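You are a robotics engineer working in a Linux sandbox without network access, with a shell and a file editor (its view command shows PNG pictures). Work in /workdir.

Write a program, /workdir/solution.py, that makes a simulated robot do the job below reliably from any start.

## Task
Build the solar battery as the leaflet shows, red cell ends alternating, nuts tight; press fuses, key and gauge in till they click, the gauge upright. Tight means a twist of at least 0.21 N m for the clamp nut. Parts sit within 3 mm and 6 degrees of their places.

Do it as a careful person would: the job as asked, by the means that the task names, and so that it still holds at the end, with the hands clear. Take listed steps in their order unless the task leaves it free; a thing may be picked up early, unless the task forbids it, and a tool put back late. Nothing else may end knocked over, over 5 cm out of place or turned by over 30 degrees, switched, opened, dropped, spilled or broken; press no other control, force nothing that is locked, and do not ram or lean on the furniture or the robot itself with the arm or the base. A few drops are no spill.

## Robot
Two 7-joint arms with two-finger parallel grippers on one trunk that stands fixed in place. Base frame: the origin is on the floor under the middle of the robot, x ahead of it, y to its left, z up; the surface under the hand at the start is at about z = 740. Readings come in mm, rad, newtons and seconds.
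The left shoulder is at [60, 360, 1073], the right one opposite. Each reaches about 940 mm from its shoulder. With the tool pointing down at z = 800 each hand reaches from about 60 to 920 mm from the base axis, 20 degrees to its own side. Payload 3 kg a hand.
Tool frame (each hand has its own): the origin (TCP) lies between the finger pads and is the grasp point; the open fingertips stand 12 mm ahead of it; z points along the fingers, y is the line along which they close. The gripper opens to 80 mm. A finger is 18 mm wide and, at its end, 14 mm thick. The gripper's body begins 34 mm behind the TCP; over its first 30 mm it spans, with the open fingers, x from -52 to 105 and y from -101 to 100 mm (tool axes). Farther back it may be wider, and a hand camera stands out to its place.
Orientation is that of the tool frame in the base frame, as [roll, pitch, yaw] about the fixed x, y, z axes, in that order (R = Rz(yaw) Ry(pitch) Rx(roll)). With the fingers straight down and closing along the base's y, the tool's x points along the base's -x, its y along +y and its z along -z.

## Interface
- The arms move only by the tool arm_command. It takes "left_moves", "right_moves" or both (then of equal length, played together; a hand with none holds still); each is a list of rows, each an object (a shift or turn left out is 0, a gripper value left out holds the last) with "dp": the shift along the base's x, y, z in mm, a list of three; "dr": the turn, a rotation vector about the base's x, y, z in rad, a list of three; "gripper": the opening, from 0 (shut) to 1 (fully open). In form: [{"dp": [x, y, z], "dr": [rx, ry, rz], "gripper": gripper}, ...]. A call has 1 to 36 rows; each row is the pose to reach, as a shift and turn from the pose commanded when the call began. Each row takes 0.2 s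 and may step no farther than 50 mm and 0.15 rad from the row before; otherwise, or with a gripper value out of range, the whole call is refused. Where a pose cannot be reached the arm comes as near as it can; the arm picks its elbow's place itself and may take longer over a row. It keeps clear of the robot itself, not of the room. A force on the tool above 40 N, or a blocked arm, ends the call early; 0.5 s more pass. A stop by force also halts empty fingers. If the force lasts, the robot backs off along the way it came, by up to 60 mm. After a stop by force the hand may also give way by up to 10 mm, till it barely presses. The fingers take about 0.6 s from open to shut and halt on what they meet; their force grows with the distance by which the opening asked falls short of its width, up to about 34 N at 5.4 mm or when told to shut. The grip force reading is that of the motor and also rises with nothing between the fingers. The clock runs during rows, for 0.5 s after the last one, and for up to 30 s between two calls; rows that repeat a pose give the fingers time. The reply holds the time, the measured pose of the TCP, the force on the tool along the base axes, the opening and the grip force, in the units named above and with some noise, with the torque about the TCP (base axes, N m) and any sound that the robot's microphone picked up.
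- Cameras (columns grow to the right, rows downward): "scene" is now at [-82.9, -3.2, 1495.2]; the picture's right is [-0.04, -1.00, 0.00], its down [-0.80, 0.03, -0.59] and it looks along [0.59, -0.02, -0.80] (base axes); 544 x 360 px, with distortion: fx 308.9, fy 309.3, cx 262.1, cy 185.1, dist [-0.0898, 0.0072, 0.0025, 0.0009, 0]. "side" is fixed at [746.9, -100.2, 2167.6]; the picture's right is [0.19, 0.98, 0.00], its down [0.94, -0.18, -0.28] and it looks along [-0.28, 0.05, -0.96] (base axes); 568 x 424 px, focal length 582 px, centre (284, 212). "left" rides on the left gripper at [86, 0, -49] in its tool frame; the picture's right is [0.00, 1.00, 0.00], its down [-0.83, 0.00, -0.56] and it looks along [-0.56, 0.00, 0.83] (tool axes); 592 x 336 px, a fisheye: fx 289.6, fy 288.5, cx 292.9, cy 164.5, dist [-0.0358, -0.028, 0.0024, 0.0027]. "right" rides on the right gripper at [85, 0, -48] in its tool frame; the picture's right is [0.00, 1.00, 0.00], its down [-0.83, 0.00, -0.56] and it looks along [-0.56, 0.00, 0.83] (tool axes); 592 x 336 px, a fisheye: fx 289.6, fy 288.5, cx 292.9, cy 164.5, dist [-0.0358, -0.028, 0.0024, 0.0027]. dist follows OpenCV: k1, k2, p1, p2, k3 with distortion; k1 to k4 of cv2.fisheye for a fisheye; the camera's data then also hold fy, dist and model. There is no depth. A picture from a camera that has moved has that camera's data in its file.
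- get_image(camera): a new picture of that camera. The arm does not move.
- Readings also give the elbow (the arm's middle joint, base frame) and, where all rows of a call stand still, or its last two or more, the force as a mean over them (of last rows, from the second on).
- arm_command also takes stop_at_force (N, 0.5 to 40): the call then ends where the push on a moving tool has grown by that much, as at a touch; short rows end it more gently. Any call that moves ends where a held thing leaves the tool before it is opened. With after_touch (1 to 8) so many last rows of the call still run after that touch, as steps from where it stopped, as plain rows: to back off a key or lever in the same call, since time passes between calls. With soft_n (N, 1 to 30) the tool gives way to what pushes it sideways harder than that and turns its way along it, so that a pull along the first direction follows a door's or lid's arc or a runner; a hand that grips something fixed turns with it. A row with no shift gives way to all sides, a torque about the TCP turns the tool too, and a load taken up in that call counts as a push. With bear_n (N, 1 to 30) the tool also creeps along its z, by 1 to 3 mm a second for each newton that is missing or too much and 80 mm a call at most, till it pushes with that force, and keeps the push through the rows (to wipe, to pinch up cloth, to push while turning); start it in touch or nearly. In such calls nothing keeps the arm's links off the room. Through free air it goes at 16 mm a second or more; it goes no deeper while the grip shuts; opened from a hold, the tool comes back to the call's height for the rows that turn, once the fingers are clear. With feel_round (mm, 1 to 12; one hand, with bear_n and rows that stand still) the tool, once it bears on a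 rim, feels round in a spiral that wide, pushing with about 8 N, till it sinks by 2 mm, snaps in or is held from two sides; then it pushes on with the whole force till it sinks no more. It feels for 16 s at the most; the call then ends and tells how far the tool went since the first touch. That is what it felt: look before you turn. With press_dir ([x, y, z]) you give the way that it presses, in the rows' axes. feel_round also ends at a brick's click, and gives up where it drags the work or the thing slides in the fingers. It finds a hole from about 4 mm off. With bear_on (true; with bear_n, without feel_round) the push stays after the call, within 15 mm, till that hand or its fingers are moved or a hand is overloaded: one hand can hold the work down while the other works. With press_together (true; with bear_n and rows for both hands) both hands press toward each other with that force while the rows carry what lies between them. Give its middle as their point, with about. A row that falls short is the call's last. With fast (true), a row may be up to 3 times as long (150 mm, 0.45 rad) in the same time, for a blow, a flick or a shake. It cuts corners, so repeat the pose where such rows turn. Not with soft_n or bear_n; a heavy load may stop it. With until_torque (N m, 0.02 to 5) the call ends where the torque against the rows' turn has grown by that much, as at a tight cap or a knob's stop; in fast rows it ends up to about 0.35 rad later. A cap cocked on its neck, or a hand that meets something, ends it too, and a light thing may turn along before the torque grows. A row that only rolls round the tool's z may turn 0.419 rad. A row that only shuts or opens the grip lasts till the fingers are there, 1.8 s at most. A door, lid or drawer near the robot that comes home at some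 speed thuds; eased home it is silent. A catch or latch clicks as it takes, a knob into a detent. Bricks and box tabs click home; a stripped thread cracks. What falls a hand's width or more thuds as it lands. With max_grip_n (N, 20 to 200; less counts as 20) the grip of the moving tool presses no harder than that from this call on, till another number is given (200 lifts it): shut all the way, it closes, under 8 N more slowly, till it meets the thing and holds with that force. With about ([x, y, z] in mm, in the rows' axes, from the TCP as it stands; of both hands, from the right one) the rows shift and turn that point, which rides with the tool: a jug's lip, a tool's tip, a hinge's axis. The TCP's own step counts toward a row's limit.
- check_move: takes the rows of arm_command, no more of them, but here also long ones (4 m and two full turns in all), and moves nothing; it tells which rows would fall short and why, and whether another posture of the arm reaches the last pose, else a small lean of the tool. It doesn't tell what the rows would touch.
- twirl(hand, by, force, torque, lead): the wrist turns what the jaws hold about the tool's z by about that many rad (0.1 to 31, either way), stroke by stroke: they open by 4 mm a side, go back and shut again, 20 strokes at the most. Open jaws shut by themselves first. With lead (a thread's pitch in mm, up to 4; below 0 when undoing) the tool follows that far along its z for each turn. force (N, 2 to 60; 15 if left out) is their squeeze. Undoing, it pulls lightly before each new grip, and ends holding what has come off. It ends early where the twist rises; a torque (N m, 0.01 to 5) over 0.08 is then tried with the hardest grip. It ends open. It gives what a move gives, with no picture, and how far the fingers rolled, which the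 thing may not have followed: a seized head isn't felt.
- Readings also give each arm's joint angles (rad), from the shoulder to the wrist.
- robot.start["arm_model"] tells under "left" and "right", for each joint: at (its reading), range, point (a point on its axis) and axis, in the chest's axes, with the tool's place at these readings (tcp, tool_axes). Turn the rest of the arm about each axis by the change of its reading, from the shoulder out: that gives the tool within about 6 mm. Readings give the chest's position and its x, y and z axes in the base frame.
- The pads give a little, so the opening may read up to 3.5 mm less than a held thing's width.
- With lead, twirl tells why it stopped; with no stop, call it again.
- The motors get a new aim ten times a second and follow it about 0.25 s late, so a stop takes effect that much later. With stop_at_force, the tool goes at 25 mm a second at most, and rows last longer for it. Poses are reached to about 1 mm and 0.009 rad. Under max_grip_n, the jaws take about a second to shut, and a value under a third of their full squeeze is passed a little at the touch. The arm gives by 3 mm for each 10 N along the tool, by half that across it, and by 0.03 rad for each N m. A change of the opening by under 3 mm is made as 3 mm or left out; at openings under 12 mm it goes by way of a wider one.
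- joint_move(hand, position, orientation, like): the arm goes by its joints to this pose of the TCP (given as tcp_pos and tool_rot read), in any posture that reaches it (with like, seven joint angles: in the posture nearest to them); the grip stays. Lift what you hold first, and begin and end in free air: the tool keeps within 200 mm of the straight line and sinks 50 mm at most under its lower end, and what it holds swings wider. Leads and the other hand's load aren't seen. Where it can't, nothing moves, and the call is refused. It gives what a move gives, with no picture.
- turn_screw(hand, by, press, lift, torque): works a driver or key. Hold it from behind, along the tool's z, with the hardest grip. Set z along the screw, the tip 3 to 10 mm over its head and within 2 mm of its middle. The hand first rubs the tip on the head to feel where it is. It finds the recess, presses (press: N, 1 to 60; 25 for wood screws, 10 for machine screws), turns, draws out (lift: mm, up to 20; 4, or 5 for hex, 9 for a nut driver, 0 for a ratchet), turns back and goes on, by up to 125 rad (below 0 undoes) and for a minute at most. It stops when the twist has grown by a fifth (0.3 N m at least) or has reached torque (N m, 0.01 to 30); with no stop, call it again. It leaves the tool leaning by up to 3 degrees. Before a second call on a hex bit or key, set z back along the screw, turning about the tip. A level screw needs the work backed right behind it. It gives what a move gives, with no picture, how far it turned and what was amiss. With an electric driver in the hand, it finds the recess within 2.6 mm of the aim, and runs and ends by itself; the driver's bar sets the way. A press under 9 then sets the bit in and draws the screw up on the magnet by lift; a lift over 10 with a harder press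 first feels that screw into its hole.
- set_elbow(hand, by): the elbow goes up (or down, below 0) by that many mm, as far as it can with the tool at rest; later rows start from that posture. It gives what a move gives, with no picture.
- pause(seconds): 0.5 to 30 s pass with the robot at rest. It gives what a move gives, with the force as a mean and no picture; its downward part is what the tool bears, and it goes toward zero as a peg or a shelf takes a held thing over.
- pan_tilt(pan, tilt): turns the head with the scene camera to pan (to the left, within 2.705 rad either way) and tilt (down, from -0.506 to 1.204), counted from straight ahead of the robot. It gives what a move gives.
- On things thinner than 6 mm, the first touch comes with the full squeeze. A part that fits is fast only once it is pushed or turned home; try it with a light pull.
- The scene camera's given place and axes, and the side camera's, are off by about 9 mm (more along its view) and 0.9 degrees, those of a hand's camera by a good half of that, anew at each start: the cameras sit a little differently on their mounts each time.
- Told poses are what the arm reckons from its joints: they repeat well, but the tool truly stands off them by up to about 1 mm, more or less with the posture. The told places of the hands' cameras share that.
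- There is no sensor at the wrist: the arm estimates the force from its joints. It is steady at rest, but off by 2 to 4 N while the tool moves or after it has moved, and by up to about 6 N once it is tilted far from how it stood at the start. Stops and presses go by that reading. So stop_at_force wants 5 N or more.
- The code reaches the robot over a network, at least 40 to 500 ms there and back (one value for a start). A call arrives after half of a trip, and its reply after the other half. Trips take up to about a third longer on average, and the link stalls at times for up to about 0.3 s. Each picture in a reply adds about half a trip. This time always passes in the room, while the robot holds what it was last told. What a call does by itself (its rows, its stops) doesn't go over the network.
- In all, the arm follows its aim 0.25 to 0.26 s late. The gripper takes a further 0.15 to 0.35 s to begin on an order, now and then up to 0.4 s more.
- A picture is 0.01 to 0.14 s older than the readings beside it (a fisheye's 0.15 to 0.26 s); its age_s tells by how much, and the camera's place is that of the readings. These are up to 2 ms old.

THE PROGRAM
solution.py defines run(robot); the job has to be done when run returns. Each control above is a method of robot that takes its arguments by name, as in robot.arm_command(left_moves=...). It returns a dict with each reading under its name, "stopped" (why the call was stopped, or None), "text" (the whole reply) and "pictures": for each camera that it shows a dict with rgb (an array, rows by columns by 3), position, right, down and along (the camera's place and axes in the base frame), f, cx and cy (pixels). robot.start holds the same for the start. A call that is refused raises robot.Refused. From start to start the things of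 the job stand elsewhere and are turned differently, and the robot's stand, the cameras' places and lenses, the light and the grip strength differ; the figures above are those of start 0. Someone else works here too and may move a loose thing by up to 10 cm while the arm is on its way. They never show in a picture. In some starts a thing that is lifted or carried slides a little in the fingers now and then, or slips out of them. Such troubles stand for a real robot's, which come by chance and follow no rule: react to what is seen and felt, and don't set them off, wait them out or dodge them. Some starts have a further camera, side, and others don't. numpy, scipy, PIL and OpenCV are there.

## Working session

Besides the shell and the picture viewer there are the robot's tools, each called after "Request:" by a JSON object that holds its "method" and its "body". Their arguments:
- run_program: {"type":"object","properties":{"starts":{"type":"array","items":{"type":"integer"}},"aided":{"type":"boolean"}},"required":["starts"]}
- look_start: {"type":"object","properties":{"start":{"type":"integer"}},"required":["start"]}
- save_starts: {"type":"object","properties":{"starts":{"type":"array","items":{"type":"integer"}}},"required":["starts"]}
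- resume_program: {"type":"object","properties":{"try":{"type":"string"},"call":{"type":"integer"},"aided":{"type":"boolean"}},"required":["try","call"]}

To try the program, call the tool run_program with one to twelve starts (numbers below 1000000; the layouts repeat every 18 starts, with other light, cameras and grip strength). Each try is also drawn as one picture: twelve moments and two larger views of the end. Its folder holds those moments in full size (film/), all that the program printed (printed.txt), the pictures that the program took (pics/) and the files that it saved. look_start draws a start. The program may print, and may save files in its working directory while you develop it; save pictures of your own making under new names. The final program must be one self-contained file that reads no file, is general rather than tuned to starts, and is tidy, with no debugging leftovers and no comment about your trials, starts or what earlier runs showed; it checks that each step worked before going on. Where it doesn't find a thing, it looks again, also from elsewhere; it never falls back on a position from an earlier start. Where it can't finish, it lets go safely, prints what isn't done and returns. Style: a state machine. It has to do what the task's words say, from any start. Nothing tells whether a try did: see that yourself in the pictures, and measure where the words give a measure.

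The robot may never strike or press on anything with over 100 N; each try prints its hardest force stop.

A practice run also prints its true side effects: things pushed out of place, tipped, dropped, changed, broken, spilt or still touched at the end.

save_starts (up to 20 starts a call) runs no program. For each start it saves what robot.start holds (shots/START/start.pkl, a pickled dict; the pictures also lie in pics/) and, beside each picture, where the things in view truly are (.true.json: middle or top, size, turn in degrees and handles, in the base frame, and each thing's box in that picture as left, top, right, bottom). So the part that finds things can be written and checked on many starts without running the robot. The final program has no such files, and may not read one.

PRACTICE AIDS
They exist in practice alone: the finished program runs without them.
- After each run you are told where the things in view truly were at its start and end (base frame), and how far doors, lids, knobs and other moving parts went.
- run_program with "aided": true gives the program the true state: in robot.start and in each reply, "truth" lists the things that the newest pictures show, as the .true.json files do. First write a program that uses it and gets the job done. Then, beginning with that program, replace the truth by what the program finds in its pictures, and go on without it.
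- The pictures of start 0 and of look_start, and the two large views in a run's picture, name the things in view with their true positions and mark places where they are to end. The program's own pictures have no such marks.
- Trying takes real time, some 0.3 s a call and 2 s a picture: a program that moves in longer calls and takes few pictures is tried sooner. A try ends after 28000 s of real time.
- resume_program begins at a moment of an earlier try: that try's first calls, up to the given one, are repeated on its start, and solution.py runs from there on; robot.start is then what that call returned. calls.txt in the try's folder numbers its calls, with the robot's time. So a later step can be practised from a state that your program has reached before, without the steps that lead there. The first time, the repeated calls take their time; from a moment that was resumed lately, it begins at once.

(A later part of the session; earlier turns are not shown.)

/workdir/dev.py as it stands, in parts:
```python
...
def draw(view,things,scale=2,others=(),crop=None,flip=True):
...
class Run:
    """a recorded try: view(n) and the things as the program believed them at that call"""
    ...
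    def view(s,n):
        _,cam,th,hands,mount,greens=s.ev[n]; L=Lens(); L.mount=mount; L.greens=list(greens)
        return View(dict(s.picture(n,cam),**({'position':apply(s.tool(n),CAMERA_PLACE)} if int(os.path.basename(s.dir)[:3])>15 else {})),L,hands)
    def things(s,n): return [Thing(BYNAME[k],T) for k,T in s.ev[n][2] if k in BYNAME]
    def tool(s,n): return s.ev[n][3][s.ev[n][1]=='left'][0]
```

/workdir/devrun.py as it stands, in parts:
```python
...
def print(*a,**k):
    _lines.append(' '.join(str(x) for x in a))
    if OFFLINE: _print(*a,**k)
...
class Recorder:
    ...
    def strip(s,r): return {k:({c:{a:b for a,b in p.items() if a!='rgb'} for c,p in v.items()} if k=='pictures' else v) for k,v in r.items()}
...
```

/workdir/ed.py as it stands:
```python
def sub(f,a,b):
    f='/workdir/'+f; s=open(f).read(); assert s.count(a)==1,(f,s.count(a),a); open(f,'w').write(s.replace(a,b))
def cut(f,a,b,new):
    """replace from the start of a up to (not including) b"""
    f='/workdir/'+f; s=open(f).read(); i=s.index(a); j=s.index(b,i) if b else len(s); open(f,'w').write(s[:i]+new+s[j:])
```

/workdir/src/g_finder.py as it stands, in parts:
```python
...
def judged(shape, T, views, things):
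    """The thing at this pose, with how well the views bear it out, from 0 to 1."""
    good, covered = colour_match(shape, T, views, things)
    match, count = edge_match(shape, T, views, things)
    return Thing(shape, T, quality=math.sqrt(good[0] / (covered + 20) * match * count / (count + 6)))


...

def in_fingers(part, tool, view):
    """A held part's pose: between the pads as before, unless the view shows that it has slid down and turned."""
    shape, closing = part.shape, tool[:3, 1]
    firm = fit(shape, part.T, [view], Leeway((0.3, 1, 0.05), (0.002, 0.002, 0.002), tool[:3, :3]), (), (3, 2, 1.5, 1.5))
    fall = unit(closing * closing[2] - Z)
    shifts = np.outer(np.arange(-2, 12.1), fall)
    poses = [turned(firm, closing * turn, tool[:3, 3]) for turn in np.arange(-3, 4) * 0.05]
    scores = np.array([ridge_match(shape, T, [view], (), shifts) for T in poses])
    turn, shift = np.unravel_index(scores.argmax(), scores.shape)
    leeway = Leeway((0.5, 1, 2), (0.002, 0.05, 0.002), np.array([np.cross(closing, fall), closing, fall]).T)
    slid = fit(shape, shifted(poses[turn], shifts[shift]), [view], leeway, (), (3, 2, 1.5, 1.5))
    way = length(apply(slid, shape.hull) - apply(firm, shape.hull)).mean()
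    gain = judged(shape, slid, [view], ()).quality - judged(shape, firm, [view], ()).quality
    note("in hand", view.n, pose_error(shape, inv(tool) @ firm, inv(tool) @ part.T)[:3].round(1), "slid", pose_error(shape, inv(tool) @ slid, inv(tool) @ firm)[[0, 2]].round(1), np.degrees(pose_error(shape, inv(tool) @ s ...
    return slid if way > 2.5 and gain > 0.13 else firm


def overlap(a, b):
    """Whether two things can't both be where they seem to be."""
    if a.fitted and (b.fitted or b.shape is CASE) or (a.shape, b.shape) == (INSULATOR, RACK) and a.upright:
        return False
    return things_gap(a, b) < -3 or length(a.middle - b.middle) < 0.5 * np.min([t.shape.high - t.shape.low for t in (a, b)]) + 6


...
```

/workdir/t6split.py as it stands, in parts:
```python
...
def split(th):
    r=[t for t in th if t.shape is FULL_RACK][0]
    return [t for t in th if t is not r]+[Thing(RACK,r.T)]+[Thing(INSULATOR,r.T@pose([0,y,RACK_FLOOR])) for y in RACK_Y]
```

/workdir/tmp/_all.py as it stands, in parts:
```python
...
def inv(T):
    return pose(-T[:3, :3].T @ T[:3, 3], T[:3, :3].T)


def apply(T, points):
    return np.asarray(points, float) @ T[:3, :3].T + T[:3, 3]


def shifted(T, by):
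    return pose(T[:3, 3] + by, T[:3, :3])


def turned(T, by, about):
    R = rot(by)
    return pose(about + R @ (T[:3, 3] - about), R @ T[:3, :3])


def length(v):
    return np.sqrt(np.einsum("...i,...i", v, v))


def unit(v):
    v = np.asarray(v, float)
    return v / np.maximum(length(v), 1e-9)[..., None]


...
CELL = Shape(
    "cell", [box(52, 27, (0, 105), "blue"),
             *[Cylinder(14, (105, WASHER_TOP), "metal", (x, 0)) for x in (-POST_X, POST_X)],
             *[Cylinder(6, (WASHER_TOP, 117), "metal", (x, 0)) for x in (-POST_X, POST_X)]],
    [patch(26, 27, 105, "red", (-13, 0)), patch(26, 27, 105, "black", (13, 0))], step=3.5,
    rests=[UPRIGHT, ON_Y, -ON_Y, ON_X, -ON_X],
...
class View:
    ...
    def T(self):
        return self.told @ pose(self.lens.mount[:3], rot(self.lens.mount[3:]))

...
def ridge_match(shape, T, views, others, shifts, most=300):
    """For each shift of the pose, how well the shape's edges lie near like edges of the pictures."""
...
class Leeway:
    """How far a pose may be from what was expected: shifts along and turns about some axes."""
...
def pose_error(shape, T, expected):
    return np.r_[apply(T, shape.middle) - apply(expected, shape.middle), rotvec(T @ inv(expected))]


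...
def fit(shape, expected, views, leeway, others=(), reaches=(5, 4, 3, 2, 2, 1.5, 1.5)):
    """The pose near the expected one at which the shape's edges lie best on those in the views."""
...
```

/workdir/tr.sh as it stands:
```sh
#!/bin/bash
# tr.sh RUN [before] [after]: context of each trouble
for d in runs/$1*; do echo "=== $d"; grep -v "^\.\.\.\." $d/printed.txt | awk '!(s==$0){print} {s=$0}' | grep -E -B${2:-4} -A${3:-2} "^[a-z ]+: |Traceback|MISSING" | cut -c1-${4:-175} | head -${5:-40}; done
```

```bash
cd /workdir && export OMP_NUM_THREADS=1 OPENBLAS_NUM_THREADS=1 && python3 - <<'E'
from ed import *
cut('src/g_finder.py','def in_fingers','def overlap','''def in_fingers(part, tool, view):
    """A held part's pose: between the pads as before, unless the view shows that it has slid down."""
    shape, closing = part.shape, tool[:3, 1]
    firm = fit(shape, part.T, [view], Leeway((0.3, 1, 0.05), (0.002, 0.002, 0.002), tool[:3, :3]), (), (5, 3, 2, 1.5, 1.5))
    fall = unit(closing * closing[2] - Z)
    shifts = np.outer(np.arange(2, 12.1), fall)
    poses = [turned(firm, closing * turn, tool[:3, 3]) for turn in (0, -0.03, 0.03, -0.06, 0.06)]
    scores = np.array([ridge_match(shape, T, [view], (), shifts) for T in poses])
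    turn, shift = np.unravel_index(scores.argmax(), scores.shape)
    leeway = Leeway((0.3, 1, 2), (0.002, 0.02, 0.002), np.array([np.cross(closing, fall), closing, fall]).T)
    slid = fit(shape, shifted(poses[turn], shifts[shift]), [view], leeway, (), (3, 2, 1.5, 1.5))
    drop = pose_error(shape, slid, firm)[:3] @ fall
    gain = judged(shape, slid, [view], ()).quality - judged(shape, firm, [view], ()).quality
    note("in hand", getattr(view, "n", 0), pose_error(shape, inv(tool) @ firm, inv(tool) @ part.T)[:3].round(1), "slid", pose_error(shape, inv(tool) @ slid, inv(tool) @ firm)[[0, 2]].round(1), np.degrees(pose_error(shape, inv(tool) @ slid, inv(tool) @ firm)[4]).round(1), drop, judged(shape, firm, [view], ()).quality, gain, "SLID" * bool(drop > 2 and gain > 0.15))
    return slid if drop > 2 and gain > 0.15 else firm


''')
E
cat > t23.py <<'E'
from dev import *
import re
out=[]
def note(*a): out.append(a)
import dev; dev.note=note
for d in sorted(glob.glob('runs/'+sys.argv[1]+'*')):
    R=Run(os.path.basename(d)); cnt=0
    for l in open(d+'/printed.txt'):
        m=re.match(r'\s+in hand (\d+)',l)
        if m:
            n=int(m[1]); T=R.tool(n); p=min((t for t in R.things(n) if t.shape.grips),key=lambda t:length(t.middle-T[:3,3])); in_fingers(p,T,R.view(n)); a=out[-1]; cnt+=1
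            if (a[6]>1.5 and a[8]>0.08) or 'SLID' in l: print(d[5:],p.shape.name,n,a[4],'turn',a[5],'drop %.1f q %.2f gain %.2f'%a[6:9],a[9],'| was',l.split('slid')[1].strip())
E
(python3 t23.py 016 > tmp/o1.txt 2>&1 &); python3 t23.py 017 2>&1; sleep 5; cat tmp/o1.txt
```

```text
017_start42 link 464 [0.3 2.1] turn 0.0 drop 2.1 q 0.45 gain 0.09  | was [ 0.2 -1. ] 2.7 1.16 0.48 0.3
017_start44 yellow fuse 248 [-0.5  1.8] turn -1.1 drop 1.8 q 0.70 gain 0.15  | was [-0.8  2. ] -0.9 2.14 0.7 0.16
017_start44 yellow fuse 250 [0.  1.7] turn -0.6 drop 1.7 q 0.74 gain 0.09  | was [-0.7  1.1] -2.9 1.45 0.74 0.09
017_start44 key 284 [-1.   1.4] turn -3.4 drop 1.4 q 0.59 gain 0.11  | was [-1.7  2.6] -5.7 3.06 0.32 0.14 SLID
017_start44 key 290 [-0.2  1.9] turn -0.3 drop 2.0 q 0.52 gain 0.02  | was [ 2.2 -2.3] 5.0 3.09 0.52 0.21 SLID
017_start44 link 510 [-0.   2.3] turn 0.2 drop 2.3 q 0.53 gain 0.27 SLID | was [0.  2.4] 0.6 2.42 0.53 0.27
017_start44 link 512 [0.  1.9] turn -0.0 drop 1.9 q 0.56 gain 0.17  | was [0.  2.3] 1.3 2.35 0.56 0.19
017_start45 yellow fuse 148 [0.8 4.3] turn 3.6 drop 4.3 q 0.60 gain 0.20 SLID | was [0.7 4.1] 3.2 4.22 0.6 0.18 SLID
017_start45 pressure plate 600 [0. 3.] turn -0.0 drop 3.0 q 0.35 gain 0.51 SLID | was [0. 3.] -0.0 3.03 0.32 0.54 SLID
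017_start48 yellow fuse 149 [0.9 1.9] turn 3.7 drop 1.9 q 0.57 gain 0.13  | was [0.7 2.2] 2.8 2.36 0.56 0.13
017_start48 yellow fuse 151 [0.  1.9] turn -0.2 drop 1.9 q 0.54 gain 0.18  | was [0.  1.9] -0.4 1.86 0.54 0.18
017_start48 cell 326 [-0.1  1.8] turn 0.2 drop 1.8 q 0.61 gain 0.08  | was [-0.  -0.7] 0.8 0.85 0.61 0.1
017_start48 cell 430 [-0.2  2.2] turn 0.5 drop 2.2 q 0.65 gain 0.11  | was [-0.4 -1. ] -0.1 1.08 0.64 0.18
017_start48 link 452 [-0.   7.2] turn 0.5 drop 7.2 q 0.42 gain 0.35 SLID | was [0.1 7.2] 1.0 7.22 0.41 0.37 SLID
017_start49 blue fuse 106 [-0.9  2.8] turn -3.4 drop 2.8 q 0.78 gain -0.13  | was [-2.  -2.4] -8.5 3.58 0.45 0.29 SLID
017_start49 cell 360 [-0.1  2.5] turn 0.1 drop 2.5 q 0.72 gain 0.09  | was [-0.1 -0.8] 0.0 0.77 0.72 0.12
017_start49 cell 362 [0.  2.5] turn 0.0 drop 2.5 q 0.63 gain 0.09  | was [ 0.  -0.6] 0.2 0.6 0.63 0.09
017_start49 cell 377 [-0.8  1.9] turn 0.8 drop 2.0 q 0.60 gain 0.12  | was [ 0.2 -1.2] 0.7 1.3 0.6 0.14
017_start49 cell 380 [-0.6  1.5] turn 0.4 drop 1.6 q 0.65 gain 0.11  | was [-0.6  1.5] 0.4 1.66 0.65 0.11
017_start50 red fuse 83 [-0.9  1.9] turn -0.0 drop 2.1 q 0.54 gain -0.11  | was [-2.1 -0.6] -8.5 2.83 0.54 0.15 SLID
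017_start53 black terminal 508 [-0.4  6.1] turn -1.0 drop 6.1 q 0.42 gain 0.33 SLID | was [0.1 5.8] -0.4 5.81 0.42 0.36 SLID
016_start20 red fuse 50 [0.8 6.8] turn 3.6 drop 6.9 q 0.49 gain -0.14  | was [ 0.9 -3.8] 7.9 4.0 0.44 0.21 SLID
016_start21 cell 306 [0.1 1.8] turn -0.5 drop 1.8 q 0.62 gain 0.09  | was [-0.1 -1. ] 0.2 0.99 0.62 0.18
016_start21 cell 328 [-0.7  2.1] turn -0.1 drop 2.2 q 0.64 gain 0.09  | was [-0.7  2.1] -0.1 2.24 0.64 0.09
016_start21 cell 345 [-0.3  2. ] turn 0.6 drop 2.0 q 0.64 gain 0.13  | was [-0.4 -1.3] 0.7 1.5 0.59 0.22
016_start22 blue fuse 112 [0.8 2. ] turn 3.3 drop 2.0 q 0.58 gain 0.09  | was [-0.2  1.1] -0.1 1.12 0.57 0.14
016_start22 yellow fuse 143 [0.5 5.9] turn -1.7 drop 5.9 q 0.29 gain 0.46 SLID | was [0.3 5.9] -2.4 5.92 0.33 0.38 SLID
016_start22 pressure plate 171 [1.2 3.7] turn -0.1 drop 3.9 q 0.27 gain 0.60 SLID | was [1.3 3.7] -0.1 3.87 0.27 0.6 SLID
016_start22 pressure plate 549 [0.1 5.3] turn 0.0 drop 5.3 q 0.35 gain 0.55 SLID | was [0.1 5.3] 0.0 5.29 0.35 0.55 SLID
016_start22 nut 595 [0.2 3.8] turn 1.2 drop 3.8 q 0.27 gain 0.58 SLID | was [0.4 3.7] 1.3 3.74 0.25 0.47 SLID
016_start23 gauge 386 [1.  1.9] turn 3.9 drop 1.9 q 0.33 gain 0.09  | was [-0.  -1.9] -0.3 1.94 0.5 0.16
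016_start26 red fuse 56 [ 1.3 -0.6] turn -1.9 drop 1.4 q 0.68 gain -0.11  | was [-2.5  0.8] -0.6 2.63 0.54 0.21 SLID
016_start26 red fuse 67 [-1.4  0.5] turn -3.4 drop 1.1 q 0.73 gain 0.10  | was [-2.4  1. ] -4.5 2.67 0.66 0.17 SLID
016_start29 insulating plate 318 [-1.7  5.8] turn -1.4 drop 6.0 q 0.64 gain 0.08  | was [-0.3  0.2] 0.3 0.41 0.64 0.02
016_start31 insulating plate 270 [0.3 4.3] turn 1.8 drop 4.2 q 0.32 gain 0.08  | was [ 1.7 -1.2] 2.5 2.25 0.32 0.12
016_start31 insulating plate 273 [-1.4  3.1] turn -2.5 drop 3.3 q 0.51 gain 0.12  | was [ 0.2 -1.8] 0.3 1.86 0.51 0.21
016_start31 insulating plate 275 [-1.5  4. ] turn -0.9 drop 4.2 q 0.52 gain 0.16 SLID | was [ 0.3 -1.8] -0.1 1.85 0.52 0.23
016_start31 red terminal 482 [-1.   1.7] turn -3.8 drop 1.7 q 0.52 gain 0.03  | was [ 0.7 -2.5] 1.6 2.66 0.6 0.15 SLID
016_start32 key 202 [0.8 3.1] turn 3.4 drop 3.1 q 0.40 gain -0.09  | was [ 0.4 -2.3] 5.1 2.63 0.4 0.15 SLID
016_start34 blue fuse 97 [ 6.8 -0.9] turn 2.3 drop 6.8 q 0.30 gain 0.35 SLID | was [ 6.1 -0.6] 3.5 6.12 0.3 0.36 SLID
016_start35 red fuse 55 [ 2.2 -1.5] turn 2.7 drop 2.6 q 0.47 gain 0.00  | was [-2.3  1. ] 0.1 2.54 0.42 0.26 SLID
016_start35 red terminal 422 [-0.9  1.5] turn -3.5 drop 1.5 q 0.46 gain 0.14  | was [ 0.  -1.9] 0.2 1.95 0.47 0.09
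```

```bash
cd /workdir && ./tr.sh 017_start44 7 12 170 45; ./tr.sh 017_start46 5 7 170 20; ./tr.sh 017_start48 2 5 170 20; grep -n -A14 "@3[0-9][0-9] cell" runs/017_start45/printed.txt | tail -32 | cut -c1-170
```

```text
=== runs/017_start44
    check [ 0.02 -0.81 -0.25] [-1.1  0.5  0. ] 0.71
@143 yellow fuse at [415. 161. 744.] right w29 p[-10.   0.  12.] z[0.99 0.   0.15] > w9 p[ 0.  0. 30.] z[ 0.  0. -1.] to [489. 156. 759.] yaw -1.6 cpu 38
    sight 149 [ 0.8 -0.3 -0.6] [ 0.  -0.2  0.3] 0.91 
    sight 151 [-0.6 -0.3 -0.9] [-0.1  0.   0.2] 0.86 
    sight 154 [-0.1 -0.  -0.1] [-0.1  0.   0. ] 0.81 
    in hand 156 [0.  0.1 0. ] slid [-1.   0.6] -6.8 1.69 0.33 0.1 
      [158] arm_command: heard: thud | stopped in row 8 (right hand): the held thing left the tool
yellow fuse: the right arm was stopped: stopped in row 8 (right hand): the held thing left the tool; the commanded pose is now the measured one
    FOUND yellow fuse [434. 177. 747.] up [-0.98  0.   -0.18] 0.8
@168 yellow fuse at [434. 177. 747.] left w42 p[-6.  1. 17.] z[ 0.98 -0.    0.18] rough to [ 360. -103.  750.] yaw -2.4 cpu 45
    sight 174 [-1.   0.5 -0.6] [-0.2 -0.  -0.4] 0.86 
    sight 176 [-0.2 -0.1 -0.3] [-0.3  0.1  0.1] 0.88 
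    sight 179 [-0.  0. -0.] [-0.2  0.1  0.1] 0.86 
    in hand 181 [-0.   0.1 -0. ] slid [-0.4 -1.1] -2.6 1.15 0.18 0.06 
    in hand 185 [-0.  0. -0.] slid [ 0. -2.] -0.2 2.07 0.29 0.35 
    FOUND yellow fuse [ 359. -120.  743.] up [-1.   -0.02 -0.06] 0.85
yellow fuse: no hand can take it to its place
    FOUND yellow fuse [ 359. -120.  743.] up [-1.    0.   -0.03] 0.87
@210 yellow fuse at [ 359. -120.  743.] left w29 p[-11.   0.  11.] z[0.96 0.   0.3 ] > w9 p[ 0.  0. 30.] z[ 0.  0. -1.] to [489. 156. 759.] yaw 1.6 cpu 51
    sight 212 [-0.1  0.8  1. ] [-0.2  0.   0. ] 0.87 
    sight 214 [ 0.3 -0.5 -0.8] [-0.5  0.  -0.8] 0.72 
    sight 217 [ 0.2 -0.   0. ] [-0.5 -0.2  0.5] 0.67 
    in hand 219 [-0.3 -0.2 -0. ] slid [-0.1 -0. ] -0.1 0.12 0.61 0.02 
    in hand 223 [ 0.2 -0.   0. ] slid [-0.3  0.3] 0.1 0.47 0.66 0.01 
    sight 225 [-1.1  0.   3.2] [-0.7  0.2  0.5] 0.87 
    sight 227 [-0.7 -0.1  0.5] [ 0.2  0.9 -0.4] 0.84 
    sight 230 [ 0.4  0.1 -1.3] [-0.7  0.7 -0.3] 0.73 
    in hand 234 [-0.1  0.2 -0. ] slid [-2.2 -0.4] -8.2 2.82 0.7 0.0 
    in hand 239 [ 0.   0.1 -0. ] slid [-0.7  1.2] -2.4 1.44 0.7 0.13 
=== runs/017_start46
    case [-0.2   0.23  0.17] 0.64 450
    check [ 0.04 -0.43  0.37] [ 0.1 -0.3 -0. ] 0.73
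@492 pressure plate at [401. 238. 746.] left w54 p[ 0. -0. 15.] z[ 0.    0.15 -0.99] to [620. 150. 875.] yaw -1.6 cpu 68
    sight 497 [0.2 0.1 0.1] [-0.  -0.  -0.2] 0.95 
    sight 499 [ 0.  0. -0.] [-0. -0. -0.] 0.63 
pressure plate: the left hand met something on its way to the pressure plate
    FOUND pressure plate [403. 336. 746.] up [-0. -0.  1.] 0.85
@510 pressure plate at [403. 336. 746.] left w54 p[-0.  1. 15.] z[ 0.   -0.3  -0.96] to [620. 150. 875.] yaw 1.6 cpu 70
    sight 513 [-0.8  0.4  0.3] [-0.   0.   0.2] 0.95 
    sight 515 [ 0.1  0.2 -0.2] [-0.1 -0.2  0. ] 0.94 
    sight 518 [ 0.1  0.  -0. ] [ 0.  -0.6 -0. ] 0.91 
    in hand 520 [0. 0. 0.] slid [-0.   0.1] 0.0 0.09 0.89 0.0 
    in hand 524 [ 0.1 -0.1  0. ] slid [-0.   0.2] 0.1 0.22 0.87 0.0 
=== runs/017_start48
    in hand 362 [-0.1  0.3 -0. ] slid [-0.4 -0.9] -0.1 0.97 0.61 0.16 
      [363] arm_command: stopped in row 5 (left hand): the held thing left the tool
cell: the left arm was stopped: stopped in row 5 (left hand): the held thing left the tool; the commanded pose is now the measured one
    FOUND cell [634. 372. 798.] up [-0.  0.  1.] 0.78
@377 cell at [634. 372. 798.] left w52 p[ 0.  0. 97.] z[ 0.   -0.15 -0.99] to [620. -71. 748.] yaw -1.6 cpu 62
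    sight 380 [-0.8 -0.8 -2. ] [ 0.   0.1 -0.1] 0.86 
    sight 382 [0.1 0.1 0.4] [ 0.   0.1 -0.1] 0.86 
    sight 385 [0.  0.  0.8] [-0.1  0.5  0.1] 0.77 
168-    case [-0.01 -0.1   0.32] 0.68 439
169-    sunk [ 0.54 -0.22 -0.51] [-0.4 -1.9 -2.1]
170-    case [ 0.35 -0.25  0.07] 0.77 406
171-    check [-0.32 -0.23 -0.26] [-0.8 -0.3  0.3] 0.66
172:@345 cell at [336. 361. 798.] left w52 p[-0.  1. 99.] z[ 0.   -0.43 -0.9 ] to [520. -22. 748.] yaw 1.6 cpu 70
173-    sight 347 [ 0.1  0.1 -0.2] [ 0.  -0.2  0.2] 0.85 
174-    sight 349 [0.4 0.5 0.1] [ 0.3 -0.6  0.1] 0.8 
175-    sight 352 [-0.2 -0.3 -0.2] [-0.4  0.4 -0. ] 0.8 
176-    in hand 354 [ 0.   0.3 -0. ] slid [0.1 0. ] 0.1 0.12 0.78 0.03 
177-    in hand 358 [0.1 0.2 0. ] slid [-0.   0.1] 0.2 0.16 0.78 0.01 
178-    case [0.12 0.29 0.37] 0.79 188
179-    case [0.12 0.29 0.37] 0.79 188
180-    in hand 360 [-0.  -0.1 -0. ] slid [-0.1 -0.1] -0.2 0.2 0.74 0.01 
181-    case [0.1  0.3  0.48] 0.72 409
182-    sunk [ 0.04  0.19 -0.53] [-0.9 -1.   0. ]
183-    case [0.06 0.6  0.48] 0.76 385
184-    check [ 0.36 -0.55 -0.5 ] [-0.  -0.7 -0.3] 0.71
185:@366 cell at [549. 305. 766.] left w27 p[-12.  -0.  51.] z[0.9  0.   0.43] > w52 p[ 0.  0. 96.] z[ 0.  0. -1.] to [520. -66. 748.] yaw 1.6 cpu 72
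186-    sight 371 [ 0.2  0.4 -0.9] [ 0.1 -0.   0. ] 0.85 
187-    sight 373 [ 0.3 -0.3 -0.7] [-0.  -0.1 -0.1] 0.78 
188-    sight 376 [0.1 0.1 0.5] [ 0.3 -0.1 -0.1] 0.75 
189-    in hand 378 [-0.1  0.4 -0. ] slid [-0.  -0.2] -0.2 0.3 0.6 0.06 
190-    in hand 382 [-0.1  0.2 -0. ] slid [ 0.1 -0. ] 0.4 0.28 0.69 0.03 
191-    sight 385 [ 0.2  1.6 -0.9] [ 0.8 -0.4  0.1] 0.55 
192-    sight 387 [-0.7 -0.4  0.1] [-0.5  1.   0.3] 0.56 
193-    sight 390 [-0.1  0.   0.3] [ 0.1 -0.1 -0.1] 0.61 
194-    in hand 394 [-0.2 -0.1 -0. ] slid [-0.1  0. ] 0.0 0.09 0.64 0.0 
195-    in hand 397 [ 0.2 -0.   0. ] slid [-0.   0.2] 0.1 0.18 0.62 0.01 
196-    case [-0.03 -0.57  0.79] 0.71 275
197-    case [-0.03 -0.57  0.79] 0.71 275
198-    in hand 399 [-0.1  0.  -0. ] slid [0.  0.1] 0.2 0.14 0.58 0.0 
199-    case [ 0.02 -0.26  0.52] 0.59 515
```

```bash
cd /workdir && export OMP_NUM_THREADS=1 OPENBLAS_NUM_THREADS=1 && cat > t24.py <<'E'
from dev import *
from t22 import held
cols=[]
R=Run('017_start45')
for n in (307,371,382,385,397):
    v=R.view(n); p=min((t for t in R.things(n) if t.shape is CELL),key=lambda t:length(t.middle-R.tool(n)[:3,3])); c=apply(p.T,[0,0,90])
    cols.append(np.vstack([draw(v,x,2.5,crop=(c,170)) for x in ([],[p])]))
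cv2.imwrite('tmp/a.png',np.hstack(cols)[...,::-1])
E
python3 t24.py
```

```text
(no output)
```

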